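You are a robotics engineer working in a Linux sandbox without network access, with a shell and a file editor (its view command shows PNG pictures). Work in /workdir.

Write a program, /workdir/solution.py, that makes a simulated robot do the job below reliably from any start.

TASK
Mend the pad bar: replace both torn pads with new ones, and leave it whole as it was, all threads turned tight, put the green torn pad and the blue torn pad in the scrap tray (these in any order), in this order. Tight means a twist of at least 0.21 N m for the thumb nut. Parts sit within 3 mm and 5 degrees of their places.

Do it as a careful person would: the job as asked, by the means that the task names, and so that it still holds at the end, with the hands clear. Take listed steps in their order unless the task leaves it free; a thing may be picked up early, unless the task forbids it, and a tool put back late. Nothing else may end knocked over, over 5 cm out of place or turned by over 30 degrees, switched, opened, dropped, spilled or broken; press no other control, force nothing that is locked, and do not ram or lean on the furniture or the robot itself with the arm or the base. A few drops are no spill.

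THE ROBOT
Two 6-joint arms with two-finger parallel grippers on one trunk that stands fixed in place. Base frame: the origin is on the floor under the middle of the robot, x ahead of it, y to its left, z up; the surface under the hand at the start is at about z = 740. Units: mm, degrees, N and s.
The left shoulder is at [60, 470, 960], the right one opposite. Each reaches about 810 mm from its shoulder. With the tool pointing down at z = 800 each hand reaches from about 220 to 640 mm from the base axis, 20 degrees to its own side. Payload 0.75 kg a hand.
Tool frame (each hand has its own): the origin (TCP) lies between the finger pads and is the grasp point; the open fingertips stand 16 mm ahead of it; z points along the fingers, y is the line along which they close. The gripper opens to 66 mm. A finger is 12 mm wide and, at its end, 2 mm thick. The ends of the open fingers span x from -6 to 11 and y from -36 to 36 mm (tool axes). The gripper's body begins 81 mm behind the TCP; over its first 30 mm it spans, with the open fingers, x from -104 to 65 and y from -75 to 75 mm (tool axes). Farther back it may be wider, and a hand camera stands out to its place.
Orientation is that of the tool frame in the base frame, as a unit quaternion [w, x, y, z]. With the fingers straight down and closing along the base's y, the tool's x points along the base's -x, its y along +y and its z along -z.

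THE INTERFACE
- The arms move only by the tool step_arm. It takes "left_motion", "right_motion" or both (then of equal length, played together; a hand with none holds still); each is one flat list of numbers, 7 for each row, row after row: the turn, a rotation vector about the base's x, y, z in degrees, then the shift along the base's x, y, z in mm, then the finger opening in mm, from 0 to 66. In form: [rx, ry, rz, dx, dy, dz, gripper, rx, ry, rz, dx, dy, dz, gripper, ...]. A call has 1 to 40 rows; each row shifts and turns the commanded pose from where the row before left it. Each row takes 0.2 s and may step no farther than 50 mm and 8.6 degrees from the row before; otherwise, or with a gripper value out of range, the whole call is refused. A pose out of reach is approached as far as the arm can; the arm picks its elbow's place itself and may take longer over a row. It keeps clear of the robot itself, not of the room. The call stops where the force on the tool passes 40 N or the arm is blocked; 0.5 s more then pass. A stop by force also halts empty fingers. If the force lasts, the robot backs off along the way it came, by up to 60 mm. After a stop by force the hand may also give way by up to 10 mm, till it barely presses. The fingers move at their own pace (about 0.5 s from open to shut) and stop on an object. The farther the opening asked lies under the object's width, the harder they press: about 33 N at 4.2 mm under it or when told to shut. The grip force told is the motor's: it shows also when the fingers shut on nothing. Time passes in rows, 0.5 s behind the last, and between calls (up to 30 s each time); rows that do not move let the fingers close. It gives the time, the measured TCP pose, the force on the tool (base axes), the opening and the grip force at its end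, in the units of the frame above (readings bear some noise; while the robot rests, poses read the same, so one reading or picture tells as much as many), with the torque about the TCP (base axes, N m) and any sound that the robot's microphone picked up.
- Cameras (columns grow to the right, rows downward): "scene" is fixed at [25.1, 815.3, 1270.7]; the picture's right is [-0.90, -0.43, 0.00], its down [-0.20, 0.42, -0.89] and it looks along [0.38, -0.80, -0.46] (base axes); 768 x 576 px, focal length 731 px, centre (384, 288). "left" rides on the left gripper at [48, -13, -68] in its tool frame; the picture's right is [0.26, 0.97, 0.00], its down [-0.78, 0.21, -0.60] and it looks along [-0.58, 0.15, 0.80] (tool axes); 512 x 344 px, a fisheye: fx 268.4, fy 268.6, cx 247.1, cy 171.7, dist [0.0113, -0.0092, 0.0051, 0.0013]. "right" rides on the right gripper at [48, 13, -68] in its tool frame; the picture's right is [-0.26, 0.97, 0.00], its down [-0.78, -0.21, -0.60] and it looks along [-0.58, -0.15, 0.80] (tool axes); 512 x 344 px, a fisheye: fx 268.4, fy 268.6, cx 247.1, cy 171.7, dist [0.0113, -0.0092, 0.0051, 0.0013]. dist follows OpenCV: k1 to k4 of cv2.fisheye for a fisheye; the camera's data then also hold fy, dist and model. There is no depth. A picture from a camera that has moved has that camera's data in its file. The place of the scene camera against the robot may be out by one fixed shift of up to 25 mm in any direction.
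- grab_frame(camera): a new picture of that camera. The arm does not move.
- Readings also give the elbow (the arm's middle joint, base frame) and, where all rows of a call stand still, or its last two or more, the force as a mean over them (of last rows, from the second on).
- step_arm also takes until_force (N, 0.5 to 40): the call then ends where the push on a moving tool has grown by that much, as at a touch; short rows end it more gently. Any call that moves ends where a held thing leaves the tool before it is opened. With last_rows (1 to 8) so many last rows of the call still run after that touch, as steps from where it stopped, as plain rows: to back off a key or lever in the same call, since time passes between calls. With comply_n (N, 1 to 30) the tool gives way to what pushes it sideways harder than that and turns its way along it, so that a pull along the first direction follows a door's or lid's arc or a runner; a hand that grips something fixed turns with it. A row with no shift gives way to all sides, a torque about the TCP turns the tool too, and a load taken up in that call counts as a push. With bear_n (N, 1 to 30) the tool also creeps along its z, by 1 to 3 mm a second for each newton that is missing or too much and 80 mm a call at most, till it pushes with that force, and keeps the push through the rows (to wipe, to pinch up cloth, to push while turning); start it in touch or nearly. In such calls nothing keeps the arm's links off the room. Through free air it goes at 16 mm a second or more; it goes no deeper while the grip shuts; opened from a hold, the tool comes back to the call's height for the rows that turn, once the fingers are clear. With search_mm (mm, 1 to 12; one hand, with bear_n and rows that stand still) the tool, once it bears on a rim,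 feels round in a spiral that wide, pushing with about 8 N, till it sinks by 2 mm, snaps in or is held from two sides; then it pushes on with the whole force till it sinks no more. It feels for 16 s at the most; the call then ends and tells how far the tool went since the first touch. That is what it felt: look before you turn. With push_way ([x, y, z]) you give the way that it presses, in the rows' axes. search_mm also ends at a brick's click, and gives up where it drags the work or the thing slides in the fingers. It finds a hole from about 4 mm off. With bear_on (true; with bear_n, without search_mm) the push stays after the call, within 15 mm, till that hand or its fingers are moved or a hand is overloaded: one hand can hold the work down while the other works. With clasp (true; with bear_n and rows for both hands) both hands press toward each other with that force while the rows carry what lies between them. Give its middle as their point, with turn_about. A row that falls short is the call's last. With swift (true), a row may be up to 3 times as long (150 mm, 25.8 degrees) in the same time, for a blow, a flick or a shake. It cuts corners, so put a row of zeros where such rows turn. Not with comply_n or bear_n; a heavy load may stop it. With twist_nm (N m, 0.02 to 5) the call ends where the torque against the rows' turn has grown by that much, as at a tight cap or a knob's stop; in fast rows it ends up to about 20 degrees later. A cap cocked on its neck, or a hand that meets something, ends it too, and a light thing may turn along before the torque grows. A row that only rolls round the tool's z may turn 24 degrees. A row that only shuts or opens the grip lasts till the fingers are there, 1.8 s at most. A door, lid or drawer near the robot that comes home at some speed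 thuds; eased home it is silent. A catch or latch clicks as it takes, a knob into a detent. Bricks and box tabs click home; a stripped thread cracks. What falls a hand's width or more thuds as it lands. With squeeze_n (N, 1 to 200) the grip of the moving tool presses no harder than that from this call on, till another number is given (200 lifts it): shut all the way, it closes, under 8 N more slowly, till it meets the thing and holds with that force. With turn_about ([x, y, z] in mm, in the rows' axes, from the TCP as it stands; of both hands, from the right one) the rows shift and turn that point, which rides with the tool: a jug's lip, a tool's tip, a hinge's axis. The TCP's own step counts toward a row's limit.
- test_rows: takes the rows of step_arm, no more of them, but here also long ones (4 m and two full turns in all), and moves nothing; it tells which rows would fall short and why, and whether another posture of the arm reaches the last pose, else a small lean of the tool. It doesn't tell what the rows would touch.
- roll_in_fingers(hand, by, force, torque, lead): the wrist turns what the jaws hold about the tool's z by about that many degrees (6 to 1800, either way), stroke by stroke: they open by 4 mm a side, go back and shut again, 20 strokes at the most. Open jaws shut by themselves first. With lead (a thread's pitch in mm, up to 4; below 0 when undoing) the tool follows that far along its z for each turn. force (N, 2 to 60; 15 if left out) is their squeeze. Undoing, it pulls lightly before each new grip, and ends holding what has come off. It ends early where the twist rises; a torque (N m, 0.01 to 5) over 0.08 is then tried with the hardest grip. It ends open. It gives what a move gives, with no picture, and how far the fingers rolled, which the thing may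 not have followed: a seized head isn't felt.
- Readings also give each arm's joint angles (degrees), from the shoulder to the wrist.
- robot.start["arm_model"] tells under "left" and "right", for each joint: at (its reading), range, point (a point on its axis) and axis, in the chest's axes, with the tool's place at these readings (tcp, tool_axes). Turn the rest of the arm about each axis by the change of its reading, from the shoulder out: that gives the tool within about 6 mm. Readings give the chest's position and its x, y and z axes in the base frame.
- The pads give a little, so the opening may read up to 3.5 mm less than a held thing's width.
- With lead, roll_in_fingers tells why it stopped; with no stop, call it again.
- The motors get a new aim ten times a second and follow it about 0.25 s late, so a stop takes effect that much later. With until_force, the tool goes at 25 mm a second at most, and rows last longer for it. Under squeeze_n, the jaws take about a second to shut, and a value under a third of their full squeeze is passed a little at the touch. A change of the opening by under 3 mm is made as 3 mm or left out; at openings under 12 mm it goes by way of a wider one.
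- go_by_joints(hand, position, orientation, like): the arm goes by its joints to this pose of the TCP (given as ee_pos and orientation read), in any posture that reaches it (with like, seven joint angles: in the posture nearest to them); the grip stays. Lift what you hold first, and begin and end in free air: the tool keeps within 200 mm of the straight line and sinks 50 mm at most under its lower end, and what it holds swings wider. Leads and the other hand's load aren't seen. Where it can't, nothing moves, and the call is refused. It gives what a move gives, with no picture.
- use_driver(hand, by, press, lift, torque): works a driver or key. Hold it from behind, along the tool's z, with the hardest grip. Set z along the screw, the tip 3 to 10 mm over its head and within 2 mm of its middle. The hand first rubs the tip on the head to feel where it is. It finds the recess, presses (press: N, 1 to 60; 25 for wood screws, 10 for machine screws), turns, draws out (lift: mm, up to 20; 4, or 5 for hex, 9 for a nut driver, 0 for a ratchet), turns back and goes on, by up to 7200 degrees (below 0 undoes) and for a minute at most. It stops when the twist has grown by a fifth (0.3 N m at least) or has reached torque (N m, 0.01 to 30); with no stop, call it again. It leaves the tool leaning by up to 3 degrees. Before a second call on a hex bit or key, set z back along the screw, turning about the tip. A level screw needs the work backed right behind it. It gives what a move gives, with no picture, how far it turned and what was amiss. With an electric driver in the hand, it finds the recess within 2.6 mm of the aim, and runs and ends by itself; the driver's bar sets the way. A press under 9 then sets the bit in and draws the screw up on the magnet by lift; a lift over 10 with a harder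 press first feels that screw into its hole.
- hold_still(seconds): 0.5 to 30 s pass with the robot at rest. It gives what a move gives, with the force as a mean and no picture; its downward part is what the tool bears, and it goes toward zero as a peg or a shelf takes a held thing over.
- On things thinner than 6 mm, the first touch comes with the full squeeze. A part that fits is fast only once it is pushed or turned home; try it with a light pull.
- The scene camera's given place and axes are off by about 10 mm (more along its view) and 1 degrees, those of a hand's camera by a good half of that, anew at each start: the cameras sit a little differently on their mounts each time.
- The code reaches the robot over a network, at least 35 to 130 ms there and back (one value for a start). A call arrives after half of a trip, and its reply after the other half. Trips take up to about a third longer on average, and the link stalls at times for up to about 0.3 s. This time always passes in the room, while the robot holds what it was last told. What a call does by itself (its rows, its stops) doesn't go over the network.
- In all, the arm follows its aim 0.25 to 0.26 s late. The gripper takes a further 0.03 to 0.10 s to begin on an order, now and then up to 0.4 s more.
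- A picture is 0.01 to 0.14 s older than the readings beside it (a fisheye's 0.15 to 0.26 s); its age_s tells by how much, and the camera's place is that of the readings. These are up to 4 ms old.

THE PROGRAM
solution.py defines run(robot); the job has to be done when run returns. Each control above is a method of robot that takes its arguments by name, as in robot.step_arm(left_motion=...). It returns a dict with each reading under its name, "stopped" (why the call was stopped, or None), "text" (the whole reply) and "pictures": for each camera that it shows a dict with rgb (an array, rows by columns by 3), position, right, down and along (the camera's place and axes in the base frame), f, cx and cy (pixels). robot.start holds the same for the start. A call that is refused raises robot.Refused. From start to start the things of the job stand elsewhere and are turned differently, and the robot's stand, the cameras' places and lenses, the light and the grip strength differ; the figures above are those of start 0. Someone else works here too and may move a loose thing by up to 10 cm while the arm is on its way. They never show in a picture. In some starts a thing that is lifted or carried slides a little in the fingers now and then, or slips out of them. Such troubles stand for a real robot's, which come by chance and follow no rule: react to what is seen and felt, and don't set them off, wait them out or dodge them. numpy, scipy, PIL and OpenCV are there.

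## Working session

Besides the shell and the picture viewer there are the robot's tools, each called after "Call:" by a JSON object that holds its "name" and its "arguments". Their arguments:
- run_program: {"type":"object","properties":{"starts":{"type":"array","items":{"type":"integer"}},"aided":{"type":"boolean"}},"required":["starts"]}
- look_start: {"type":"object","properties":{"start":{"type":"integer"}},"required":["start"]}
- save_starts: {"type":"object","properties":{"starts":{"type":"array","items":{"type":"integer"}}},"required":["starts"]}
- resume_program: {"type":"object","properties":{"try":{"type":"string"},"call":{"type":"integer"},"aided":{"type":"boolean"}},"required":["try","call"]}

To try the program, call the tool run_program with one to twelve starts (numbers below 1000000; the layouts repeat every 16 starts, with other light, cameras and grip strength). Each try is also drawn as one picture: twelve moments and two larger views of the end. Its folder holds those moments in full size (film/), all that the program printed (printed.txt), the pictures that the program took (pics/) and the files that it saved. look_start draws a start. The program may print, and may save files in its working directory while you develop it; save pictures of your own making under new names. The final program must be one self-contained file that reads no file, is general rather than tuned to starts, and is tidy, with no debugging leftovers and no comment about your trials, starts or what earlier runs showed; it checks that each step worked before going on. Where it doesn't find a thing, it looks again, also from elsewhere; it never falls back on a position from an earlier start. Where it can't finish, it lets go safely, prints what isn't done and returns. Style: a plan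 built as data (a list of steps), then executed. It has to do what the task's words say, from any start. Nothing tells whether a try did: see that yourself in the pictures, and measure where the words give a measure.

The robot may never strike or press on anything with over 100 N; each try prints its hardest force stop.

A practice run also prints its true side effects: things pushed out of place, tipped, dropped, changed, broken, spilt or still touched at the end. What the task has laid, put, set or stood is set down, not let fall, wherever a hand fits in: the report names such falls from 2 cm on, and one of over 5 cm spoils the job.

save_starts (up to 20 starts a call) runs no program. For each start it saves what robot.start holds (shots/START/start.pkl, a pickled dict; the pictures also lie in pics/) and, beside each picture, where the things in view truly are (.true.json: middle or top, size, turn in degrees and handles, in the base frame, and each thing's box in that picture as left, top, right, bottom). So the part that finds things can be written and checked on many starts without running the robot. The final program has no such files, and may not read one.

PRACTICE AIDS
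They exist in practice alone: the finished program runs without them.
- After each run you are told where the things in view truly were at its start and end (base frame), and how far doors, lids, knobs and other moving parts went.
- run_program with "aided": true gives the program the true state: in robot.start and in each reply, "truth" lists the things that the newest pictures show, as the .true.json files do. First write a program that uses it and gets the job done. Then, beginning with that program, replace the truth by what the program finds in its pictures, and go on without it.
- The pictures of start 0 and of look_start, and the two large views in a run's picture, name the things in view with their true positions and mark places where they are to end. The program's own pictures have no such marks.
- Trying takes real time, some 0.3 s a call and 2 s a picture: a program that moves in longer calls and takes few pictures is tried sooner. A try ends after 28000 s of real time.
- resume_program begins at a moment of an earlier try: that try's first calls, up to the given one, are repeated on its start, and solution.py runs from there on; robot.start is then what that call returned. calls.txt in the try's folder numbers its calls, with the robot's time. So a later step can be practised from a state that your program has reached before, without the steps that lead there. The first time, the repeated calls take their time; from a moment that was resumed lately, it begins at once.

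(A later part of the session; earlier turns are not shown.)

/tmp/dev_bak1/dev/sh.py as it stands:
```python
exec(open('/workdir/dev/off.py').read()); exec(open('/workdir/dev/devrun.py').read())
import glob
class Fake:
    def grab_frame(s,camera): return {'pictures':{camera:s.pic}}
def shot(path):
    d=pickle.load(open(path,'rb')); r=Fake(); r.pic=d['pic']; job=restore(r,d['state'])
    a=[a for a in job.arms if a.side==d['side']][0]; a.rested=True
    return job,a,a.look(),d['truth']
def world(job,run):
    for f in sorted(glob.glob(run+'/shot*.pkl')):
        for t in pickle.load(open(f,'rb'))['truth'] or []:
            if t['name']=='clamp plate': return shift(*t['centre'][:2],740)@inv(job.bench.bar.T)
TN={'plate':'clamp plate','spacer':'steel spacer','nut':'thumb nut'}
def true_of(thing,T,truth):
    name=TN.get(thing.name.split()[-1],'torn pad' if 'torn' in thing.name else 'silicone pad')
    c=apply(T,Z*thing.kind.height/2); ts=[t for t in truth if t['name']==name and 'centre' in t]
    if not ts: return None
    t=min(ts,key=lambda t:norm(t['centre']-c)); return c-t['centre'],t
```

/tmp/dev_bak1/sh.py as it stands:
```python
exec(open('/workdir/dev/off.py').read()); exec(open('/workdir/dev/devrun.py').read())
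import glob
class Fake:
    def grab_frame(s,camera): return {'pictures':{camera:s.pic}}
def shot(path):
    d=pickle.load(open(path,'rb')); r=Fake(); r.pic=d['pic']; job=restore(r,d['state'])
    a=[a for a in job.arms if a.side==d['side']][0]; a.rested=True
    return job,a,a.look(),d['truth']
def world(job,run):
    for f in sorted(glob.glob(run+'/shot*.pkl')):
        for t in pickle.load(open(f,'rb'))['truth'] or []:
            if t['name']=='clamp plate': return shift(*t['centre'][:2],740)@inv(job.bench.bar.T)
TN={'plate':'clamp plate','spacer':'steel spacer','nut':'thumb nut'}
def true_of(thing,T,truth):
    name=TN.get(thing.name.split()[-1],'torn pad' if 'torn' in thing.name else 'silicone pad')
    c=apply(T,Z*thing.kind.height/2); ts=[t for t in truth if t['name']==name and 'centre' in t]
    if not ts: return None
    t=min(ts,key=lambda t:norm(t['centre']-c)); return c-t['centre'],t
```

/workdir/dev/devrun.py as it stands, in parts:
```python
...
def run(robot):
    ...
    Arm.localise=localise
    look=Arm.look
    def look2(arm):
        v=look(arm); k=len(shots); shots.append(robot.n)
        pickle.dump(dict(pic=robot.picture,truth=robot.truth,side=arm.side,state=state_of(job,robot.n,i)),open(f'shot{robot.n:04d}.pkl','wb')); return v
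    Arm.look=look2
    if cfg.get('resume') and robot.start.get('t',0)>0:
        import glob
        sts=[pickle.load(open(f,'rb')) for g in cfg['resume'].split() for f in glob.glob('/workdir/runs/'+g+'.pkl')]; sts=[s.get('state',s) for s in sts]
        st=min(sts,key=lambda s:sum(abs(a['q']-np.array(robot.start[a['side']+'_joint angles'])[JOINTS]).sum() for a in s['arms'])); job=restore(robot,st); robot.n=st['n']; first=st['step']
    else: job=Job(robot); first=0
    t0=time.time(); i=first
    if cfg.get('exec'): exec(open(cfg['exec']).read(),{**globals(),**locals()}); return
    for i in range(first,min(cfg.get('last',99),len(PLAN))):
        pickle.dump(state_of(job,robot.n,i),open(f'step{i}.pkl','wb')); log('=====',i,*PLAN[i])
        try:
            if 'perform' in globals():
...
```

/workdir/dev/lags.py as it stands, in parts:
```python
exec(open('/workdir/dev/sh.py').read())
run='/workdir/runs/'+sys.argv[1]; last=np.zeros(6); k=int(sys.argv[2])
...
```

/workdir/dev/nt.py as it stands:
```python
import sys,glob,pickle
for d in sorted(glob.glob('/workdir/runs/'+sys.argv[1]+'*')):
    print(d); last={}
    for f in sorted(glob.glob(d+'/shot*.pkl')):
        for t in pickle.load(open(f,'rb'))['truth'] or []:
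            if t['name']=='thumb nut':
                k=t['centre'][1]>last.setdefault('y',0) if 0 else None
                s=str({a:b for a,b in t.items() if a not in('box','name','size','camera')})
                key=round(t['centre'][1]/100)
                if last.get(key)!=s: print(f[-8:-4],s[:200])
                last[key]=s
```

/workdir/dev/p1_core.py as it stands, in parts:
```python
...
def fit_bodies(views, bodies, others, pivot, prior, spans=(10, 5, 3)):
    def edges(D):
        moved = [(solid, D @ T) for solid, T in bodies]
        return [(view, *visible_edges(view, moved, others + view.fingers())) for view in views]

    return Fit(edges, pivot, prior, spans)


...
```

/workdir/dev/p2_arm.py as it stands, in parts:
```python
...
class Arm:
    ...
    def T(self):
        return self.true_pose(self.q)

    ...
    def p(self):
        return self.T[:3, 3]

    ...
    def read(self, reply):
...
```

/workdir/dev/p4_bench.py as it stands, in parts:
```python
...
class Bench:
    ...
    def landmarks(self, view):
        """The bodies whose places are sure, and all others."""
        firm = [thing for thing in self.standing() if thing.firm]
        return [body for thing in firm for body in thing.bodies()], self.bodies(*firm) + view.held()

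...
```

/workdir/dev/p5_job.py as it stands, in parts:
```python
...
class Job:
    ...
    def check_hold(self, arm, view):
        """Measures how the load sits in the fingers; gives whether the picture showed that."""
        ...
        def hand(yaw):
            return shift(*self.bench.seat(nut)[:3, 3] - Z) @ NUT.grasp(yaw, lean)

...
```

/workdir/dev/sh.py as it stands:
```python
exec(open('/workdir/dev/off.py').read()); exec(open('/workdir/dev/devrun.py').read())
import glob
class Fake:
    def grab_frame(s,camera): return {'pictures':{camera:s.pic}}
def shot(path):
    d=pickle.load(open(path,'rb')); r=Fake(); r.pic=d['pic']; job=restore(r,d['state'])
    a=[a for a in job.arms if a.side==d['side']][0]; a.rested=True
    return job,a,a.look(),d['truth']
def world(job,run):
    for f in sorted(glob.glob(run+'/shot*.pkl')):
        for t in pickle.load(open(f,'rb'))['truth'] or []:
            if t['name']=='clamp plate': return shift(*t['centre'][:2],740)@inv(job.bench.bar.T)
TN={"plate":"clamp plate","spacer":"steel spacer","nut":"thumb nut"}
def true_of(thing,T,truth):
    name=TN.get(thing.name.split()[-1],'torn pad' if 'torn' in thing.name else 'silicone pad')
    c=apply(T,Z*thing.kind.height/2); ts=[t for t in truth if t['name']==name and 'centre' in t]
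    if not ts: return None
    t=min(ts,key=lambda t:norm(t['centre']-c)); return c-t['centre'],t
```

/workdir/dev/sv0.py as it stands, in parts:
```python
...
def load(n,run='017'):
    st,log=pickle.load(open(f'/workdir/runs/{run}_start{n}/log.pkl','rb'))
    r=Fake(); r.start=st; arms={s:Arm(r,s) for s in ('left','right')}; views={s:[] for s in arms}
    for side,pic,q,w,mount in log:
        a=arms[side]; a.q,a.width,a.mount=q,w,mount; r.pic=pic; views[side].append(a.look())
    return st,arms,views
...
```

View /tmp/a.png

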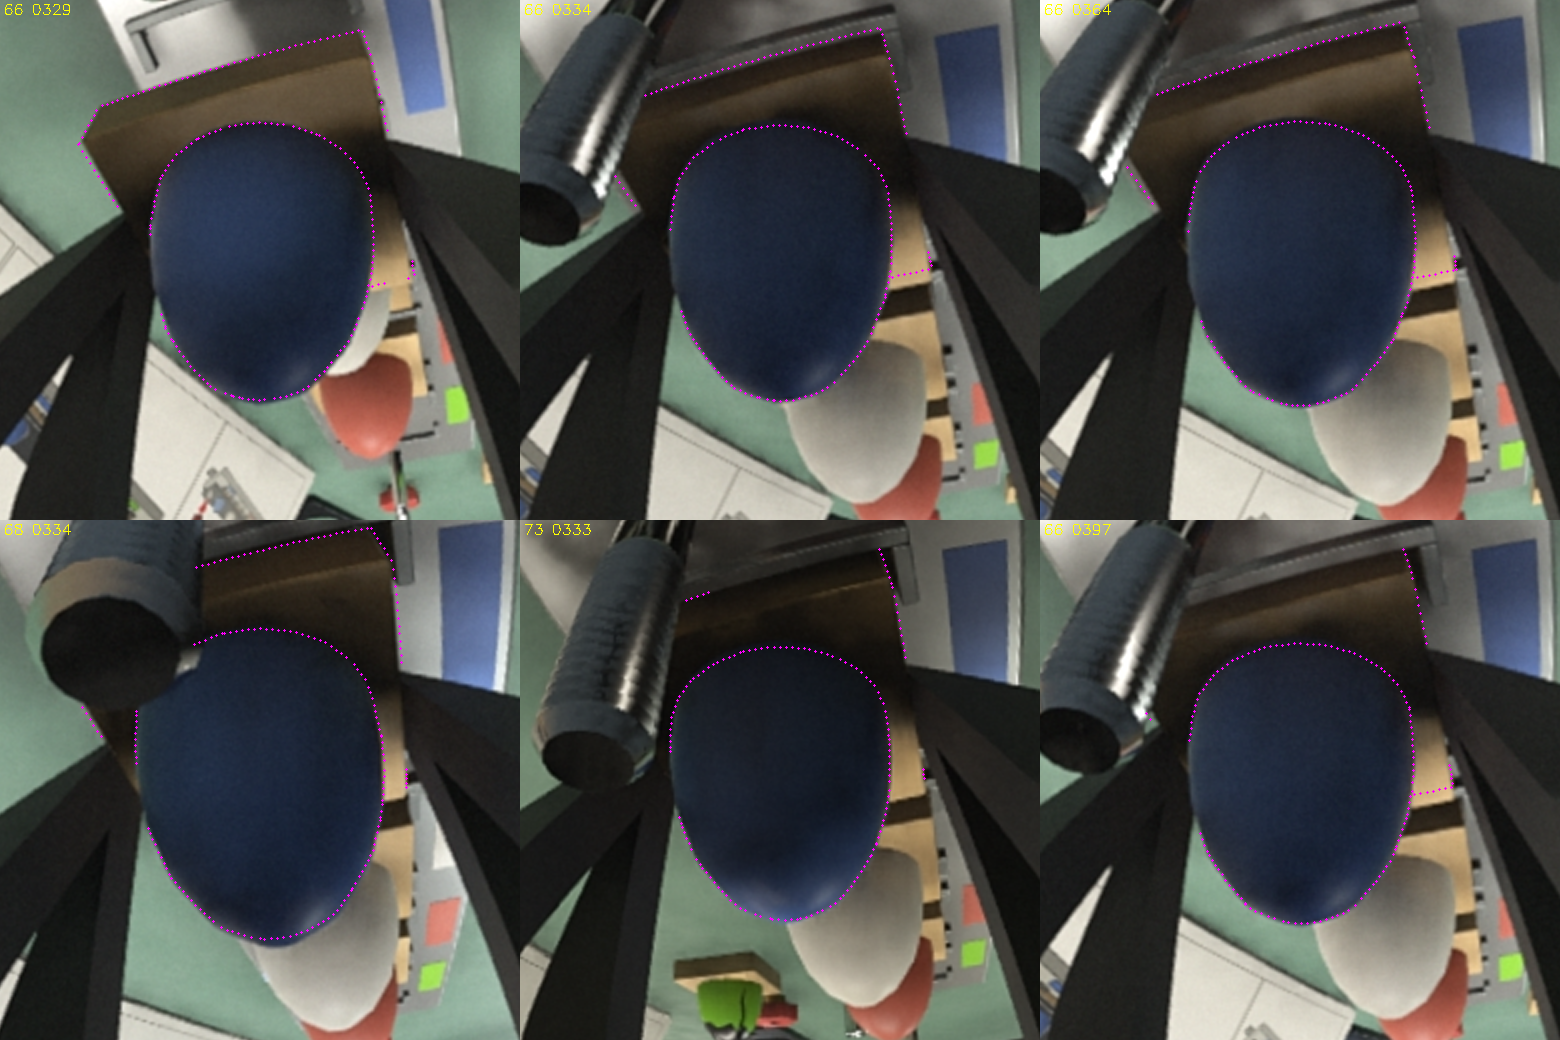

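```bash
cd /workdir; cat > dev/ev.py <<'EOF'
# evaluates hold fits, localisation and flex on saved shots
exec(open('/workdir/dev/sh.py').read())
import collections
if len(sys.argv)>3: exec(open(sys.argv[3]).read())
res=collections.defaultdict(list)
fs=sorted(glob.glob('/workdir/runs/'+sys.argv[1]+'/shot*.pkl'))[::int(sys.argv[2])]
for f in fs:
    d=pickle.load(open(f,'rb'))
    if d['state']['step']==0: continue
    job,a,v,tr=shot(f); rec=[]
    job.bench.note=lambda w,t,s,fit: rec.append(fit)
    if a.load:
        job.check_hold(a,v); res[a.load.name.replace('left ','').replace('right ','')].append((rec[0].share,rec[0].found,f))
    if norm(a.p[:2]-job.bench.bar.T[:2,3])<170:
        fit=fit_bodies([v],*job.bench.landmarks(v),v.hand[:3,3],[3,3,3,1,1,1],(20,10,5,3,3)); res['bar'].append((fit.share,fit.found,f))
for k,r in sorted(res.items()):
    s=np.array([x[:2] for x in r]); print(f'{k:16s}',len(r),np.percentile(s[:,0],[0,5,20,50]),np.percentile(s[:,1],[0,5,50]),[x[2][-15:-4] for x in sorted(r)[:3]])
EOF
time python3 dev/ev.py '044*' 4
```

```text
/workdir/runs/044_start65
0009 {'centre': [485.0, 342.0, 813.0], 'yaw': -90.0, 'tilt': 0, 'foot_top_z': [804.0, 823.0]}
0009 {'centre': [485.0, 58.0, 813.0], 'yaw': -90.0, 'tilt': 0, 'foot_top_z': [804.0, 823.0]}
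0123 {'centre': [484.0, 342.0, 836.0], 'yaw': 119.0, 'tilt': 1, 'foot_top_z': [826.0, 846.0]}
0126 {'centre': [482.0, 343.0, 852.0], 'yaw': 119.0, 'tilt': 1, 'foot_top_z': [842.0, 862.0]}
0129 {'centre': [520.0, 445.0, 795.0], 'yaw': 58.0, 'tilt': 2, 'foot_top_z': [785.0, 805.0]}
0136 {'centre': [522.0, 445.0, 749.0], 'yaw': 59.0, 'tilt': 0, 'foot_top_z': [740.0, 759.0]}
0202 {'centre': [487.0, 57.0, 841.0], 'yaw': 96.0, 'tilt': 1, 'foot_top_z': [831.0, 851.0]}
0205 {'centre': [488.0, 56.0, 867.0], 'yaw': 96.0, 'tilt': 1, 'foot_top_z': [857.0, 877.0]}
0208 {'centre': [331.0, 185.0, 795.0], 'yaw': 31.0, 'tilt': 1, 'foot_top_z': [785.0, 805.0]}
0215 {'centre': [330.0, 184.0, 749.0], 'yaw': 30.0, 'tilt': 0, 'foot_top_z': [740.0, 759.0]}
0692 {'centre': [333.0, 184.0, 775.0], 'yaw': 30.0, 'tilt': 1, 'foot_top_z': [765.0, 785.0]}
0695 {'centre': [485.0, 59.0, 862.0], 'yaw': 150.0, 'tilt': 1, 'foot_top_z': [852.0, 872.0]}
0699 {'centre': [485.0, 58.0, 821.0], 'yaw': 150.0, 'tilt': 0, 'foot_top_z': [811.0, 830.0]}
0816 {'centre': [485.0, 58.0, 815.0], 'yaw': 12.0, 'tilt': 0, 'foot_top_z': [806.0, 825.0]}
0827 {'centre': [521.0, 444.0, 776.0], 'yaw': 59.0, 'tilt': 1, 'foot_top_z': [766.0, 786.0]}
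0830 {'centre': [485.0, 342.0, 865.0], 'yaw': 29.0, 'tilt': 0, 'foot_top_z': [855.0, 874.0]}
0834 {'centre': [485.0, 342.0, 821.0], 'yaw': 30.0, 'tilt': 0, 'foot_top_z': [811.0, 830.0]}
0991 {'centre': [485.0, 342.0, 813.0], 'yaw': -69.0, 'tilt': 0, 'foot_top_z': [804.0, 823.0]}
1043 {'centre': [485.0, 58.0, 813.0], 'yaw': 134.0, 'tilt': 0, 'foot_top_z': [804.0, 823.0]}
/workdir/runs/044_start66
0009 {'centre': [485.0, 192.0, 813.0], 'yaw': -90.0, 'tilt': 0, 'foot_top_z': [804.0, 823.0]}
0009 {'centre': [485.0, -92.0, 813.0], 'yaw': -90.0, 'tilt': 0, 'foot_top_z': [804.0, 823.0]}
0124 {'centre': [487.0, 191.0, 837.0], 'yaw': 110.0, 'tilt': 0, 'foot_top_z': [828.0, 847.0]}
0127 {'centre': [487.0, 191.0, 854.0], 'yaw': 109.0, 'tilt': 0, 'foot_top_z': [844.0, 863.0]}
0130 {'centre': [490.0, 305.0, 794.0], 'yaw': 42.0, 'tilt': 1, 'foot_top_z': [784.0, 804.0]}
0137 {'centre': [494.0, 306.0, 749.0], 'yaw': 41.0, 'tilt': 0, 'foot_top_z': [740.0, 759.0]}
0203 {'centre': [486.0, -91.0, 839.0], 'yaw': 120.0, 'tilt': 1, 'foot_top_z': [829.0, 849.0]}
0206 {'centre': [486.0, -90.0, 859.0], 'yaw': 120.0, 'tilt': 1, 'foot_top_z': [849.0, 869.0]}
0209 {'centre': [458.0, -191.0, 795.0], 'yaw': 41.0, 'tilt': 1, 'foot_top_z': [786.0, 805.0]}
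0216 {'centre': [459.0, -190.0, 749.0], 'yaw': 42.0, 'tilt': 0, 'foot_top_z': [740.0, 759.0]}
/workdir/runs/044_start67
0009 {'centre': [485.0, 342.0, 813.0], 'yaw': -90.0, 'tilt': 0, 'foot_top_z': [804.0, 823.0]}
0009 {'centre': [485.0, 58.0, 813.0], 'yaw': -90.0, 'tilt': 0, 'foot_top_z': [804.0, 823.0]}
0124 {'centre': [484.0, 342.0, 836.0], 'yaw': 128.0, 'tilt': 0, 'foot_top_z': [827.0, 846.0]}
0127 {'centre': [485.0, 341.0, 852.0], 'yaw': 128.0, 'tilt': 1, 'foot_top_z': [842.0, 862.0]}
0130 {'centre': [524.0, 441.0, 794.0], 'yaw': 51.0, 'tilt': 1, 'foot_top_z': [784.0, 804.0]}
0137 {'centre': [524.0, 441.0, 749.0], 'yaw': 59.0, 'tilt': 0, 'foot_top_z': [740.0, 759.0]}
0336 {'centre': [487.0, 56.0, 838.0], 'yaw': 1.0, 'tilt': 1, 'foot_top_z': [829.0, 848.0]}
0339 {'centre': [490.0, 55.0, 859.0], 'yaw': 0.0, 'tilt': 2, 'foot_top_z': [849.0, 869.0]}
0342 {'centre': [370.0, 173.0, 794.0], 'yaw': 31.0, 'tilt': 0, 'foot_top_z': [784.0, 803.0]}
0350 {'centre': [374.0, 170.0, 749.0], 'yaw': 32.0, 'tilt': 0, 'foot_top_z': [740.0, 759.0]}
0664 {'centre': [373.0, 171.0, 776.0], 'yaw': 32.0, 'tilt': 1, 'foot_top_z': [766.0, 785.0]}
0667 {'centre': [486.0, 59.0, 863.0], 'yaw': -30.0, 'tilt': 1, 'foot_top_z': [853.0, 873.0]}
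0671 {'centre': [485.0, 58.0, 821.0], 'yaw': -30.0, 'tilt': 0, 'foot_top_z': [811.0, 830.0]}
0858 {'centre': [485.0, 58.0, 815.0], 'yaw': 178.0, 'tilt': 0, 'foot_top_z': [806.0, 825.0]}
0869 {'centre': [524.0, 440.0, 776.0], 'yaw': 59.0, 'tilt': 1, 'foot_top_z': [766.0, 786.0]}
0872 {'centre': [486.0, 340.0, 860.0], 'yaw': -30.0, 'tilt': 0, 'foot_top_z': [850.0, 869.0]}
0879 {'centre': [485.0, 342.0, 821.0], 'yaw': -30.0, 'tilt': 0, 'foot_top_z': [811.0, 830.0]}
1033 {'centre': [485.0, 342.0, 813.0], 'yaw': -107.0, 'tilt': 0, 'foot_top_z': [804.0, 823.0]}
1116 {'centre': [485.0, 58.0, 813.0], 'yaw': -62.0, 'tilt': 0, 'foot_top_z': [804.0, 823.0]}
/workdir/runs/044_start68
0009 {'centre': [435.0, 192.0, 813.0], 'yaw': -90.0, 'tilt': 0, 'foot_top_z': [804.0, 823.0]}
0009 {'centre': [435.0, -92.0, 813.0], 'yaw': -90.0, 'tilt': 0, 'foot_top_z': [804.0, 823.0]}
0123 {'centre': [437.0, 190.0, 836.0], 'yaw': 106.0, 'tilt': 1, 'foot_top_z': [826.0, 846.0]}
0126 {'centre': [439.0, 189.0, 852.0], 'yaw': 106.0, 'tilt': 2, 'foot_top_z': [842.0, 862.0]}
0129 {'centre': [429.0, 306.0, 794.0], 'yaw': 9.0, 'tilt': 1, 'foot_top_z': [784.0, 804.0]}
0136 {'centre': [431.0, 306.0, 749.0], 'yaw': 9.0, 'tilt': 0, 'foot_top_z': [740.0, 759.0]}
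0199 {'centre': [435.0, -93.0, 836.0], 'yaw': 127.0, 'tilt': 1, 'foot_top_z': [827.0, 846.0]}
0202 {'centre': [435.0, -93.0, 851.0], 'yaw': 127.0, 'tilt': 1, 'foot_top_z': [841.0, 861.0]}
0205 {'centre': [400.0, -189.0, 794.0], 'yaw': 59.0, 'tilt': 1, 'foot_top_z': [784.0, 804.0]}
0212 {'centre': [400.0, -189.0, 749.0], 'yaw': 59.0, 'tilt': 0, 'foot_top_z': [740.0, 759.0]}
0558 {'centre': [397.0, -190.0, 773.0], 'yaw': 59.0, 'tilt': 1, 'foot_top_z': [763.0, 783.0]}
0561 {'centre': [436.0, -91.0, 861.0], 'yaw': 61.0, 'tilt': 1, 'foot_top_z': [852.0, 871.0]}
0568 {'centre': [436.0, -90.0, 826.0], 'yaw': 60.0, 'tilt': 0, 'foot_top_z': [816.0, 835.0]}
0571 {'centre': [437.0, -89.0, 838.0], 'yaw': 60.0, 'tilt': 0, 'foot_top_z': [829.0, 848.0]}
0575 {'centre': [435.0, -92.0, 821.0], 'yaw': 61.0, 'tilt': 0, 'foot_top_z': [811.0, 830.0]}
0693 {'centre': [435.0, -92.0, 816.0], 'yaw': -86.0, 'tilt': 0, 'foot_top_z': [807.0, 826.0]}
0707 {'centre': [433.0, 308.0, 774.0], 'yaw': 9.0, 'tilt': 2, 'foot_top_z': [763.0, 784.0]}
0710 {'centre': [433.0, 191.0, 863.0], 'yaw': 30.0, 'tilt': 1, 'foot_top_z': [853.0, 873.0]}
0714 {'centre': [435.0, 192.0, 821.0], 'yaw': 30.0, 'tilt': 0, 'foot_top_z': [811.0, 830.0]}
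0895 {'centre': [435.0, 192.0, 813.0], 'yaw': -55.0, 'tilt': 0, 'foot_top_z': [804.0, 823.0]}
0971 {'centre': [435.0, -92.0, 813.0], 'yaw': 159.0, 'tilt': 0, 'foot_top_z': [804.0, 823.0]}
/workdir/runs/044_start69
0009 {'centre': [435.0, 242.0, 813.0], 'yaw': -90.0, 'tilt': 0, 'foot_top_z': [804.0, 823.0]}
0009 {'centre': [435.0, -42.0, 813.0], 'yaw': -90.0, 'tilt': 0, 'foot_top_z': [804.0, 823.0]}
0125 {'centre': [436.0, 241.0, 837.0], 'yaw': 111.0, 'tilt': 1, 'foot_top_z': [827.0, 847.0]}
0128 {'centre': [435.0, 240.0, 854.0], 'yaw': 111.0, 'tilt': 1, 'foot_top_z': [844.0, 864.0]}
0131 {'centre': [450.0, 342.0, 794.0], 'yaw': 119.0, 'tilt': 1, 'foot_top_z': [784.0, 803.0]}
0138 {'centre': [454.0, 339.0, 749.0], 'yaw': 119.0, 'tilt': 0, 'foot_top_z': [740.0, 759.0]}
0201 {'centre': [436.0, -42.0, 836.0], 'yaw': 132.0, 'tilt': 1, 'foot_top_z': [827.0, 846.0]}
0204 {'centre': [436.0, -41.0, 853.0], 'yaw': 132.0, 'tilt': 1, 'foot_top_z': [843.0, 862.0]}
0207 {'centre': [379.0, -171.0, 795.0], 'yaw': 49.0, 'tilt': 0, 'foot_top_z': [786.0, 805.0]}
0214 {'centre': [380.0, -168.0, 749.0], 'yaw': 49.0, 'tilt': 0, 'foot_top_z': [740.0, 759.0]}
0597 {'centre': [380.0, -170.0, 776.0], 'yaw': 49.0, 'tilt': 3, 'foot_top_z': [765.0, 786.0]}
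0600 {'centre': [433.0, -40.0, 864.0], 'yaw': 60.0, 'tilt': 1, 'foot_top_z': [855.0, 874.0]}
0605 {'centre': [436.0, -39.0, 825.0], 'yaw': 61.0, 'tilt': 7, 'foot_top_z': [814.0, 836.0]}
0608 {'centre': [436.0, -42.0, 840.0], 'yaw': 61.0, 'tilt': 8, 'foot_top_z': [828.0, 851.0]}
0615 {'centre': [434.0, -39.0, 825.0], 'yaw': 61.0, 'tilt': 1, 'foot_top_z': [816.0, 835.0]}
0618 {'centre': [435.0, -40.0, 841.0], 'yaw': 60.0, 'tilt': 1, 'foot_top_z': [831.0, 851.0]}
0625 {'centre': [435.0, -42.0, 821.0], 'yaw': 60.0, 'tilt': 0, 'foot_top_z': [811.0, 830.0]}
0740 {'centre': [435.0, -42.0, 815.0], 'yaw': -73.0, 'tilt': 0, 'foot_top_z': [806.0, 825.0]}
0753 {'centre': [452.0, 340.0, 774.0], 'yaw': 119.0, 'tilt': 3, 'foot_top_z': [764.0, 785.0]}
0756 {'centre': [435.0, 241.0, 862.0], 'yaw': 30.0, 'tilt': 1, 'foot_top_z': [852.0, 872.0]}
0763 {'centre': [435.0, 242.0, 821.0], 'yaw': 30.0, 'tilt': 0, 'foot_top_z': [811.0, 830.0]}
0923 {'centre': [435.0, 242.0, 813.0], 'yaw': -162.0, 'tilt': 0, 'foot_top_z': [804.0, 823.0]}
0981 {'centre': [435.0, -42.0, 813.0], 'yaw': 44.0, 'tilt': 0, 'foot_top_z': [804.0, 823.0]}
/workdir/runs/044_start70
0009 {'centre': [335.0, 292.0, 813.0], 'yaw': -90.0, 'tilt': 0, 'foot_top_z': [804.0, 823.0]}
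0009 {'centre': [335.0, 8.0, 813.0], 'yaw': -90.0, 'tilt': 0, 'foot_top_z': [804.0, 823.0]}
0127 {'centre': [337.0, 291.0, 837.0], 'yaw': 114.0, 'tilt': 0, 'foot_top_z': [827.0, 847.0]}
0130 {'centre': [337.0, 291.0, 853.0], 'yaw': 114.0, 'tilt': 0, 'foot_top_z': [844.0, 863.0]}
0133 {'centre': [429.0, 327.0, 794.0], 'yaw': 57.0, 'tilt': 1, 'foot_top_z': [784.0, 804.0]}
0140 {'centre': [429.0, 326.0, 749.0], 'yaw': 57.0, 'tilt': 0, 'foot_top_z': [740.0, 759.0]}
0201 {'centre': [334.0, 10.0, 833.0], 'yaw': 86.0, 'tilt': 1, 'foot_top_z': [823.0, 843.0]}
0204 {'centre': [335.0, 10.0, 849.0], 'yaw': 86.0, 'tilt': 0, 'foot_top_z': [840.0, 859.0]}
0207 {'centre': [493.0, 442.0, 795.0], 'yaw': 61.0, 'tilt': 1, 'foot_top_z': [785.0, 805.0]}
0214 {'centre': [492.0, 442.0, 749.0], 'yaw': 59.0, 'tilt': 0, 'foot_top_z': [740.0, 759.0]}
0781 {'centre': [494.0, 440.0, 777.0], 'yaw': 60.0, 'tilt': 3, 'foot_top_z': [767.0, 788.0]}
0785 {'centre': [333.0, 7.0, 858.0], 'yaw': -61.0, 'tilt': 2, 'foot_top_z': [847.0, 868.0]}
0790 {'centre': [337.0, 5.0, 825.0], 'yaw': -59.0, 'tilt': 5, 'foot_top_z': [814.0, 836.0]}
0793 {'centre': [336.0, 5.0, 838.0], 'yaw': -46.0, 'tilt': 5, 'foot_top_z': [827.0, 849.0]}
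0800 {'centre': [335.0, 8.0, 821.0], 'yaw': -60.0, 'tilt': 0, 'foot_top_z': [811.0, 830.0]}
0803 {'centre': [336.0, 7.0, 840.0], 'yaw': -60.0, 'tilt': 0, 'foot_top_z': [830.0, 850.0]}
0807 {'centre': [336.0, 3.0, 826.0], 'yaw': -60.0, 'tilt': 1, 'foot_top_z': [816.0, 836.0]}
0810 {'centre': [337.0, 5.0, 840.0], 'yaw': -60.0, 'tilt': 0, 'foot_top_z': [830.0, 849.0]}
0814 {'centre': [335.0, 8.0, 821.0], 'yaw': -61.0, 'tilt': 0, 'foot_top_z': [811.0, 830.0]}
0817 {'centre': [335.0, 8.0, 838.0], 'yaw': -61.0, 'tilt': 0, 'foot_top_z': [829.0, 848.0]}
0821 {'centre': [335.0, 8.0, 821.0], 'yaw': -60.0, 'tilt': 0, 'foot_top_z': [811.0, 830.0]}
0932 {'centre': [335.0, 8.0, 816.0], 'yaw': 175.0, 'tilt': 0, 'foot_top_z': [806.0, 825.0]}
0943 {'centre': [430.0, 327.0, 775.0], 'yaw': 58.0, 'tilt': 0, 'foot_top_z': [765.0, 785.0]}
0946 {'centre': [334.0, 291.0, 863.0], 'yaw': 90.0, 'tilt': 1, 'foot_top_z': [853.0, 872.0]}
0950 {'centre': [335.0, 292.0, 821.0], 'yaw': 91.0, 'tilt': 0, 'foot_top_z': [811.0, 830.0]}
1106 {'centre': [335.0, 292.0, 813.0], 'yaw': -15.0, 'tilt': 0, 'foot_top_z': [804.0, 823.0]}
1170 {'centre': [335.0, 8.0, 813.0], 'yaw': 159.0, 'tilt': 0, 'foot_top_z': [804.0, 823.0]}
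/workdir/runs/044_start71
0009 {'centre': [385.0, 292.0, 813.0], 'yaw': -90.0, 'tilt': 0, 'foot_top_z': [804.0, 823.0]}
0009 {'centre': [385.0, 8.0, 813.0], 'yaw': -90.0, 'tilt': 0, 'foot_top_z': [804.0, 823.0]}
0124 {'centre': [385.0, 293.0, 835.0], 'yaw': 108.0, 'tilt': 1, 'foot_top_z': [825.0, 846.0]}
0127 {'centre': [385.0, 293.0, 851.0], 'yaw': 108.0, 'tilt': 2, 'foot_top_z': [841.0, 861.0]}
0130 {'centre': [472.0, 524.0, 794.0], 'yaw': 61.0, 'tilt': 1, 'foot_top_z': [784.0, 804.0]}
0137 {'centre': [471.0, 525.0, 749.0], 'yaw': 61.0, 'tilt': 0, 'foot_top_z': [740.0, 759.0]}
0200 {'centre': [385.0, 8.0, 837.0], 'yaw': 82.0, 'tilt': 0, 'foot_top_z': [828.0, 847.0]}
0203 {'centre': [385.0, 7.0, 852.0], 'yaw': 82.0, 'tilt': 1, 'foot_top_z': [843.0, 862.0]}
0206 {'centre': [529.0, 586.0, 795.0], 'yaw': 35.0, 'tilt': 0, 'foot_top_z': [785.0, 804.0]}
0213 {'centre': [531.0, 585.0, 749.0], 'yaw': 35.0, 'tilt': 0, 'foot_top_z': [740.0, 759.0]}
0540 {'centre': [532.0, 587.0, 776.0], 'yaw': 35.0, 'tilt': 0, 'foot_top_z': [767.0, 786.0]}
0543 {'centre': [382.0, 5.0, 860.0], 'yaw': -61.0, 'tilt': 0, 'foot_top_z': [850.0, 869.0]}
0549 {'centre': [386.0, 5.0, 826.0], 'yaw': -60.0, 'tilt': 2, 'foot_top_z': [815.0, 836.0]}
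0552 {'centre': [386.0, 6.0, 836.0], 'yaw': -60.0, 'tilt': 2, 'foot_top_z': [826.0, 846.0]}
0559 {'centre': [385.0, 8.0, 821.0], 'yaw': -60.0, 'tilt': 0, 'foot_top_z': [811.0, 831.0]}
0564 {'centre': [385.0, 8.0, 821.0], 'yaw': -60.0, 'tilt': 0, 'foot_top_z': [811.0, 830.0]}
0674 {'centre': [385.0, 8.0, 816.0], 'yaw': 141.0, 'tilt': 0, 'foot_top_z': [807.0, 826.0]}
0686 {'centre': [467.0, 524.0, 775.0], 'yaw': 61.0, 'tilt': 4, 'foot_top_z': [764.0, 786.0]}
0690 {'centre': [384.0, 292.0, 861.0], 'yaw': -90.0, 'tilt': 2, 'foot_top_z': [851.0, 872.0]}
0696 {'centre': [385.0, 292.0, 821.0], 'yaw': -90.0, 'tilt': 0, 'foot_top_z': [811.0, 830.0]}
0860 {'centre': [385.0, 292.0, 813.0], 'yaw': 80.0, 'tilt': 0, 'foot_top_z': [804.0, 823.0]}
0930 {'centre': [385.0, 292.0, 813.0], 'yaw': 81.0, 'tilt': 0, 'foot_top_z': [804.0, 823.0]}
0930 {'centre': [385.0, 8.0, 813.0], 'yaw': 39.0, 'tilt': 0, 'foot_top_z': [804.0, 823.0]}
/workdir/runs/044_start72
0009 {'centre': [535.0, 342.0, 813.0], 'yaw': -90.0, 'tilt': 0, 'foot_top_z': [804.0, 823.0]}
0009 {'centre': [535.0, 58.0, 813.0], 'yaw': -90.0, 'tilt': 0, 'foot_top_z': [804.0, 823.0]}
0124 {'centre': [536.0, 342.0, 837.0], 'yaw': 119.0, 'tilt': 1, 'foot_top_z': [827.0, 847.0]}
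0127 {'centre': [539.0, 341.0, 854.0], 'yaw': 120.0, 'tilt': 2, 'foot_top_z': [844.0, 864.0]}
0130 {'centre': [522.0, 453.0, 795.0], 'yaw': 61.0, 'tilt': 2, 'foot_top_z': [784.0, 805.0]}
0137 {'centre': [521.0, 454.0, 749.0], 'yaw': 60.0, 'tilt': 0, 'foot_top_z': [740.0, 759.0]}
0344 {'centre': [578.0, -12.0, 749.0], 'yaw': -50.0, 'tilt': 180, 'foot_top_z': [740.0, 759.0]}
/workdir/runs/044_start73
0009 {'centre': [385.0, 192.0, 813.0], 'yaw': -90.0, 'tilt': 0, 'foot_top_z': [804.0, 823.0]}
0009 {'centre': [385.0, -92.0, 813.0], 'yaw': -90.0, 'tilt': 0, 'foot_top_z': [804.0, 823.0]}
0125 {'centre': [384.0, 192.0, 837.0], 'yaw': 104.0, 'tilt': 1, 'foot_top_z': [827.0, 847.0]}
0128 {'centre': [383.0, 193.0, 854.0], 'yaw': 104.0, 'tilt': 1, 'foot_top_z': [844.0, 864.0]}
0131 {'centre': [475.0, 241.0, 794.0], 'yaw': 50.0, 'tilt': 1, 'foot_top_z': [784.0, 803.0]}
0138 {'centre': [478.0, 241.0, 749.0], 'yaw': 50.0, 'tilt': 0, 'foot_top_z': [740.0, 759.0]}
0203 {'centre': [386.0, -92.0, 838.0], 'yaw': 125.0, 'tilt': 1, 'foot_top_z': [829.0, 848.0]}
0206 {'centre': [387.0, -92.0, 856.0], 'yaw': 125.0, 'tilt': 0, 'foot_top_z': [846.0, 866.0]}
0209 {'centre': [334.0, -218.0, 795.0], 'yaw': 33.0, 'tilt': 1, 'foot_top_z': [785.0, 805.0]}
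0216 {'centre': [336.0, -218.0, 749.0], 'yaw': 34.0, 'tilt': 0, 'foot_top_z': [740.0, 759.0]}
0514 {'centre': [335.0, -219.0, 776.0], 'yaw': 34.0, 'tilt': 1, 'foot_top_z': [766.0, 786.0]}
0517 {'centre': [384.0, -92.0, 862.0], 'yaw': 61.0, 'tilt': 1, 'foot_top_z': [852.0, 872.0]}
0522 {'centre': [385.0, -92.0, 821.0], 'yaw': 61.0, 'tilt': 0, 'foot_top_z': [811.0, 830.0]}
0639 {'centre': [385.0, -92.0, 816.0], 'yaw': -71.0, 'tilt': 0, 'foot_top_z': [807.0, 826.0]}
0653 {'centre': [480.0, 240.0, 777.0], 'yaw': 50.0, 'tilt': 1, 'foot_top_z': [767.0, 787.0]}
0656 {'centre': [383.0, 192.0, 862.0], 'yaw': 29.0, 'tilt': 0, 'foot_top_z': [852.0, 871.0]}
0663 {'centre': [385.0, 192.0, 821.0], 'yaw': 31.0, 'tilt': 0, 'foot_top_z': [811.0, 830.0]}
0817 {'centre': [385.0, 192.0, 813.0], 'yaw': -64.0, 'tilt': 0, 'foot_top_z': [804.0, 823.0]}
0892 {'centre': [385.0, -92.0, 813.0], 'yaw': 125.0, 'tilt': 0, 'foot_top_z': [804.0, 823.0]}
/workdir/runs/044_start75
0009 {'centre': [385.0, 242.0, 813.0], 'yaw': -90.0, 'tilt': 0, 'foot_top_z': [804.0, 823.0]}
0009 {'centre': [385.0, -42.0, 813.0], 'yaw': -90.0, 'tilt': 0, 'foot_top_z': [804.0, 823.0]}
0124 {'centre': [385.0, 242.0, 836.0], 'yaw': 106.0, 'tilt': 1, 'foot_top_z': [827.0, 846.0]}
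0127 {'centre': [386.0, 241.0, 852.0], 'yaw': 106.0, 'tilt': 1, 'foot_top_z': [842.0, 862.0]}
0130 {'centre': [485.0, 486.0, 792.0], 'yaw': 40.0, 'tilt': 1, 'foot_top_z': [782.0, 802.0]}
0137 {'centre': [486.0, 486.0, 749.0], 'yaw': 38.0, 'tilt': 0, 'foot_top_z': [740.0, 759.0]}
0201 {'centre': [385.0, -43.0, 837.0], 'yaw': 134.0, 'tilt': 1, 'foot_top_z': [828.0, 847.0]}
0204 {'centre': [384.0, -44.0, 853.0], 'yaw': 133.0, 'tilt': 1, 'foot_top_z': [843.0, 862.0]}
0207 {'centre': [329.0, -182.0, 795.0], 'yaw': 83.0, 'tilt': 1, 'foot_top_z': [785.0, 805.0]}
0214 {'centre': [329.0, -184.0, 749.0], 'yaw': 83.0, 'tilt': 0, 'foot_top_z': [740.0, 759.0]}
/workdir/runs/044_start76
0009 {'centre': [385.0, 342.0, 813.0], 'yaw': -90.0, 'tilt': 0, 'foot_top_z': [804.0, 823.0]}
0009 {'centre': [385.0, 58.0, 813.0], 'yaw': -90.0, 'tilt': 0, 'foot_top_z': [804.0, 823.0]}
0124 {'centre': [386.0, 342.0, 836.0], 'yaw': 115.0, 'tilt': 2, 'foot_top_z': [826.0, 846.0]}
0127 {'centre': [386.0, 342.0, 851.0], 'yaw': 115.0, 'tilt': 2, 'foot_top_z': [841.0, 861.0]}
0130 {'centre': [462.0, 409.0, 796.0], 'yaw': 69.0, 'tilt': 2, 'foot_top_z': [786.0, 806.0]}
0137 {'centre': [464.0, 409.0, 749.0], 'yaw': 69.0, 'tilt': 0, 'foot_top_z': [740.0, 759.0]}
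0198 {'centre': [386.0, 57.0, 836.0], 'yaw': 92.0, 'tilt': 1, 'foot_top_z': [826.0, 846.0]}
0201 {'centre': [388.0, 56.0, 852.0], 'yaw': 92.0, 'tilt': 1, 'foot_top_z': [843.0, 862.0]}
0204 {'centre': [480.0, 182.0, 795.0], 'yaw': 25.0, 'tilt': 1, 'foot_top_z': [786.0, 805.0]}
0211 {'centre': [481.0, 182.0, 749.0], 'yaw': 24.0, 'tilt': 0, 'foot_top_z': [740.0, 759.0]}
0476 {'centre': [479.0, 183.0, 774.0], 'yaw': 24.0, 'tilt': 2, 'foot_top_z': [764.0, 785.0]}
0479 {'centre': [385.0, 58.0, 862.0], 'yaw': -60.0, 'tilt': 2, 'foot_top_z': [852.0, 873.0]}
0483 {'centre': [385.0, 58.0, 821.0], 'yaw': -60.0, 'tilt': 0, 'foot_top_z': [811.0, 830.0]}
0595 {'centre': [385.0, 58.0, 815.0], 'yaw': 167.0, 'tilt': 0, 'foot_top_z': [806.0, 825.0]}
0607 {'centre': [463.0, 409.0, 773.0], 'yaw': 69.0, 'tilt': 1, 'foot_top_z': [763.0, 783.0]}
0610 {'centre': [384.0, 341.0, 861.0], 'yaw': 150.0, 'tilt': 1, 'foot_top_z': [851.0, 871.0]}
0614 {'centre': [385.0, 342.0, 821.0], 'yaw': 150.0, 'tilt': 0, 'foot_top_z': [811.0, 830.0]}
0767 {'centre': [385.0, 342.0, 813.0], 'yaw': 69.0, 'tilt': 0, 'foot_top_z': [804.0, 823.0]}
0821 {'centre': [385.0, 58.0, 813.0], 'yaw': -57.0, 'tilt': 0, 'foot_top_z': [804.0, 823.0]}
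/workdir/runs/044_start79
0009 {'centre': [385.0, 242.0, 813.0], 'yaw': -90.0, 'tilt': 0, 'foot_top_z': [804.0, 823.0]}
0009 {'centre': [385.0, -42.0, 813.0], 'yaw': -90.0, 'tilt': 0, 'foot_top_z': [804.0, 823.0]}
0123 {'centre': [386.0, 242.0, 836.0], 'yaw': 107.0, 'tilt': 2, 'foot_top_z': [826.0, 846.0]}
0126 {'centre': [387.0, 242.0, 852.0], 'yaw': 107.0, 'tilt': 2, 'foot_top_z': [842.0, 862.0]}
0129 {'centre': [479.0, 389.0, 804.0], 'yaw': 55.0, 'tilt': 1, 'foot_top_z': [795.0, 814.0]}
0136 {'centre': [481.0, 389.0, 749.0], 'yaw': 54.0, 'tilt': 0, 'foot_top_z': [740.0, 759.0]}
0202 {'centre': [386.0, -42.0, 836.0], 'yaw': 129.0, 'tilt': 0, 'foot_top_z': [827.0, 846.0]}
0205 {'centre': [386.0, -42.0, 852.0], 'yaw': 129.0, 'tilt': 1, 'foot_top_z': [843.0, 862.0]}
0208 {'centre': [329.0, -191.0, 795.0], 'yaw': 68.0, 'tilt': 1, 'foot_top_z': [785.0, 804.0]}
0215 {'centre': [329.0, -188.0, 749.0], 'yaw': 68.0, 'tilt': 0, 'foot_top_z': [740.0, 759.0]}
bar              252 [0.44 0.62 0.73 0.82] [ 22. 107. 174.] ['76/shot0211', '76/shot0232', '70/shot0675']
new blue pad     26 [0.28 0.4  0.65 0.8 ] [ 42.    47.75 124.5 ] ['66/shot0364', '66/shot0429', '68/shot0367']
new green pad    20 [0.7  0.73 0.74 0.79] [ 65.    67.85 116.5 ] ['67/shot0536', '65/shot0419', '69/shot0360']
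nut              29 [0.6  0.64 0.66 0.69] [46.  46.4 53. ] ['70/shot0950', '71/shot0206', '70/shot0133']
plate            62 [0.74 0.77 0.8  0.82] [255.   263.45 349.  ] ['72/shot0579', '72/shot1030', '72/shot0736']
spacer           42 [0.13 0.22 0.46 0.63] [ 4.    7.05 31.  ] ['70/shot0688', '70/shot0602', '70/shot0657']
torn blue pad    15 [0.39 0.47 0.51 0.63] [51. 58. 90.] ['68/shot0301', '79/shot0300', '67/shot1218']
torn green pad   18 [0.59 0.6  0.86 0.89] [ 77.    77.85 107.5 ] ['76/shot0870', '65/shot1090', '73/shot0946']
real	1m43.321s
user	1m52.797s
sys	0m1.988s
```

```bash
cd /workdir; mv dev/nt.py dev/nutlog.py; rm -rf dev/__pycache__; awk '$1>=305 && $1<=350' runs/044_start72/log.txt | cut -c1-150; grep -h -E "^ *[0-9]+ +[0-9]+ (pull|undo 2[0-9]{3})" runs/044_start{67,70,71}/log.txt runs/042_start58/log.txt | cut -c1-110
```

```text
 308   526 undo 1818.50 29.10 [-0.55  0.33 21.5 ] -0.16
 312   533 undo 1878.50 29.10 [-0.37  0.22 21.62] -0.17
 316   540 undo 1938.50 29.00 [-1.55  0.72 21.06] -0.10
 320   547 undo 1998.50 29.10 [-1.24  0.57 21.66] -0.08
 324   554 undo 2058.50 29.10 [-1.4   0.44 22.19] -0.07
 328   561 undo 2118.50 29.10 [-1.18  0.47 22.07] -0.05
 334   572 undo 2178.50 28.90 [-0.72 -0.57 22.07] -0.13
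 338   579 TROUBLE the fingers did not close on the right nut
 344   586     localise left 0.08
 344   586     refit right nut 0.00 0 0.00 [-0.23  0.53 -1.05  0.   -0.05 -2.  ]
 344   586 TROUBLE the right nut is not in the bar
 350   594     localise left 0.23
 117   204 undo 2083.40 29.80 [ 0.36 -0.25 18.41] -0.12
 121   214 undo 2383.40 29.80 [ 0.59 -0.33 18.67] -0.11
 124   216 pull 14.50 [ 0.94 -0.36 15.07  0.65  0.32 53.48]
 319   560 undo 2056.55 29.20 [ 1.24 -0.32 21.27] -0.12
 325   571 undo 2116.55 28.90 [ 0.32 -0.19 19.71] -0.10
 329   578 undo 2176.55 29.20 [ 0.84 -0.61 20.52] -0.08
 333   585 undo 2236.55 29.20 [ 1.32 -0.63 20.92] -0.09
 336   588 pull 14.50 [ 2.17 -2.12 18.05 -1.11 -1.44 13.73]
 381   657 pull 14 [-0.16 -0.49 14.47  0.16  0.25  0.24]
 384   662 pull 54.00 [ 1.34 -0.88 54.84  0.71  1.45  0.2 ]
 119   205 undo 2068.18 29.70 [ 0.89 -0.68 17.87] -0.17
 124   216 undo 2368.18 29.90 [ 0.84  0.3  17.84] -0.03
 127   218 pull 14.50 [ 2.46 -0.61 16.01  0.13  1.47 -3.4 ]
 193   340 undo 2041.68 29.70 [-0.25  0.29 19.27] -0.16
 198   351 undo 2341.68 29.70 [-0.36 -0.49 18.78] -0.10
 201   353 pull 14.50 [-0.33  0.98 14.62  0.43  0.21 -4.34]
 247   428 pull 14 [ 0.6  -0.76 13.55  0.2   0.2   0.03]
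 250   433 pull 54.00 [ 1.93 -0.22 54.95  0.76  0.93  0.23]
 117   200 undo 2071.35 29.10 [ 0.74  0.12 19.56] -0.04
 121   209 undo 2371.35 29.10 [ 0.94 -0.46 19.36] -0.10
 124   212 pull 14.50 [  0.83   0.63  13.79  -0.23   0.58 -13.75]
 193   341 undo 2045.23 29.10 [ 0.24  0.39 19.25] -0.11
 197   350 undo 2345.23 29.10 [-0.26 -0.1  20.89] -0.09
 200   352 pull 14.50 [ 0.06 -0.87 16.75 -0.34 -0.37 46.78]
 245   430 pull 14 [-0.65  1.17 14.41  0.57  0.5   0.17]
 248   434 pull 54.00 [ 0.13  0.62 54.3   1.03  1.38 -0.14]
 117   203 undo 2079.61 29.40 [-1.01  0.97 18.34] -0.16
 121   212 undo 2379.61 29.20 [ 0.15 -0.26 18.41] -0.12
 124   214 pull 14.50 [  1.38  -0.03  14.8    0.65   0.84 -10.47]
 307   541 undo 2055.77 29.00 [-3.03  1.24 18.58] -0.05
 311   548 undo 2115.77 29.00 [-2.72  1.31 18.06] -0.06
 316   558 undo 2175.77 28.80 [-3.48  1.07 17.66] -0.11
 320   565 undo 2235.77 29.00 [-2.03  1.04 19.03] -0.06
 323   568 pull 14.50 [ 0.05 -3.14 19.44 -2.47 -0.5  13.38]
 370   647 pull 14 [-1.29  1.25 13.17  0.26  0.29  0.46]
 373   652 pull 54.00 [ 0.25 -0.52 57.92 -0.4   0.32  0.13]
```

```bash
cd /workdir; for r in runs/044*; do echo -n "$r: "; grep " insert " $r/log.txt | awk '{k=$4" "$5; if($4=="new")k=$5; if($4=="plate")k=$4; c[k]++} END{for(k in c) printf "%s %d, ",k,c[k]; print ""}'; done; grep -E " insert plate|TROUBLE" runs/044_start72/log.txt | cut -c1-150 | sed -n 3,28p
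```

```text
runs/044_start65: left nut 1, left spacer 14, plate 11, right nut 1, right spacer 2, green 8, blue 3, 
runs/044_start66: 
runs/044_start67: left nut 1, left spacer 2, plate 2, right nut 1, right spacer 2, green 2, blue 3, 
runs/044_start68: left nut 1, left spacer 2, plate 3, right nut 2, right spacer 3, green 5, blue 2, 
runs/044_start69: left nut 1, left spacer 2, plate 2, right nut 3, right spacer 4, green 13, blue 1, 
runs/044_start70: left nut 1, left spacer 2, plate 2, right nut 5, right spacer 22, green 1, blue 5, 
runs/044_start71: left nut 1, left spacer 2, plate 3, right nut 2, right spacer 3, green 1, blue 5, 
runs/044_start72: left spacer 2, plate 79, right spacer 2, green 1, blue 4, 
runs/044_start73: left nut 1, left spacer 2, plate 2, right nut 1, right spacer 2, green 1, blue 1, 
runs/044_start75: green 1, blue 6, 
runs/044_start76: left nut 1, left spacer 2, plate 2, right nut 1, right spacer 2, green 1, blue 2, 
runs/044_start79: green 1, blue 1, 
 576   941 insert plate [-0.41  0.54 47.4 ] [-0.27  1.3  36.24] [-0.2   1.46 36.33 -0.42  0.29  0.31]
 579   945 insert plate [-0.41  0.54 47.4 ] [1.06 0.77 2.  ] [ 0.3  -1.3   2.43 -1.47 -0.31  0.05]
 589   959 insert plate [-1.29  0.39 44.41] [ 0.25 -0.48 37.66] [-0.47  0.67 37.38 -0.08  0.65  0.23]
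 592   963 insert plate [-1.29  0.39 44.41] [ 0.92 -1.17  2.88] [-0.03 -0.94  2.64 -1.43  0.27 -0.13]
 600   974 insert plate [-0.09  0.05 46.72] [-0.16  0.08 38.15] [-0.67  2.08 36.41 -0.37  1.27  0.21]
 603   978 insert plate [-0.09  0.05 46.72] [ 1.01 -0.55  2.49] [-0.03 -0.8   2.46 -1.37  0.71 -0.03]
 611   989 insert plate [ 0.3  -0.09 47.1 ] [ 0.68 -0.32 43.92] [ 0.86  1.58 44.23 -0.16  0.42  0.08]
 621  1002 insert plate [-0.04  0.4  48.39] [ 0.76 -0.12 37.39] [-0.56  1.69 37.09 -0.47  1.    0.16]
 624  1006 insert plate [-0.04  0.4  48.39] [ 1.08 -1.03  3.09] [-0.65  0.31  2.53 -1.28  0.96  0.02]
 634  1020 insert plate [ 0.02  1.7  46.57] [-0.34 -0.13 38.8 ] [-0.39  1.55 36.45 -0.04  1.05  0.06]
 637  1024 insert plate [ 0.02  1.7  46.57] [-0.31  0.23  3.05] [ 0.74  1.34  2.39 -1.31  0.65  0.03]
 647  1039 insert plate [ 1.3  -0.41 48.  ] [-0.12 -1.25 37.44] [-0.79  0.84 37.63 -0.25  0.7   0.26]
 650  1043 insert plate [ 1.3  -0.41 48.  ] [ 0.55 -1.02  2.47] [-0.47  1.15  2.19 -1.35  0.21 -0.02]
 660  1058 insert plate [ 0.05 -0.67 48.57] [-0.05 -0.94 44.04] [-0.69 -1.67 44.08 -0.13  0.7  -0.  ]
 668  1067 insert plate [ 0.04 -0.69 47.51] [-0.33  0.39 37.63] [ 1.13  0.45 37.86  2.5  -0.03 -0.13]
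 678  1080 insert plate [ 0.23  0.51 48.38] [ 0.97 -0.72 40.68] [-1.34 -0.05 39.71 -2.21  0.09 -0.14]
 686  1089 insert plate [ 0.15  0.1  46.34] [ 0.75  0.08 44.01] [ 1.16 -1.63 44.4  -0.28 -0.35  0.04]
 694  1098 insert plate [-0.39  0.48 46.92] [-0.54 -0.66 38.72] [-0.46  1.3  38.11 -0.36  0.11  0.16]
 697  1102 insert plate [-0.39  0.48 46.92] [-0.08 -0.83  2.8 ] [-0.7   1.41  2.43 -1.35 -0.07 -0.05]
 698  1106 TROUBLE the plate does not go in
 730  1156 insert plate [ 0.85  0.   48.26] [ 0.59  1.25 38.49] [-0.01  1.51 38.19  0.07 -0.03  0.14]
 733  1160 insert plate [ 0.85  0.   48.26] [0.76 1.14 2.14] [-0.12  1.46  2.18 -1.35  0.35 -0.24]
 743  1175 insert plate [ 0.54 -0.   48.36] [ 0.06  1.03 37.74] [-0.06  1.81 37.68  0.    0.58  0.12]
 746  1179 insert plate [ 0.54 -0.   48.36] [-0.01  1.07  2.3 ] [-0.34  2.16  2.12 -1.36  0.78 -0.14]
 756  1194 insert plate [-1.92  0.64 46.54] [-0.57  0.63 43.99] [-0.14 -1.29 44.18 -0.28  0.47  0.03]
 766  1206 insert plate [-0.92  0.91 47.56] [ 0.91  1.09 40.21] [ 1.58  1.41 38.96  1.91 -0.04 -0.05]
```

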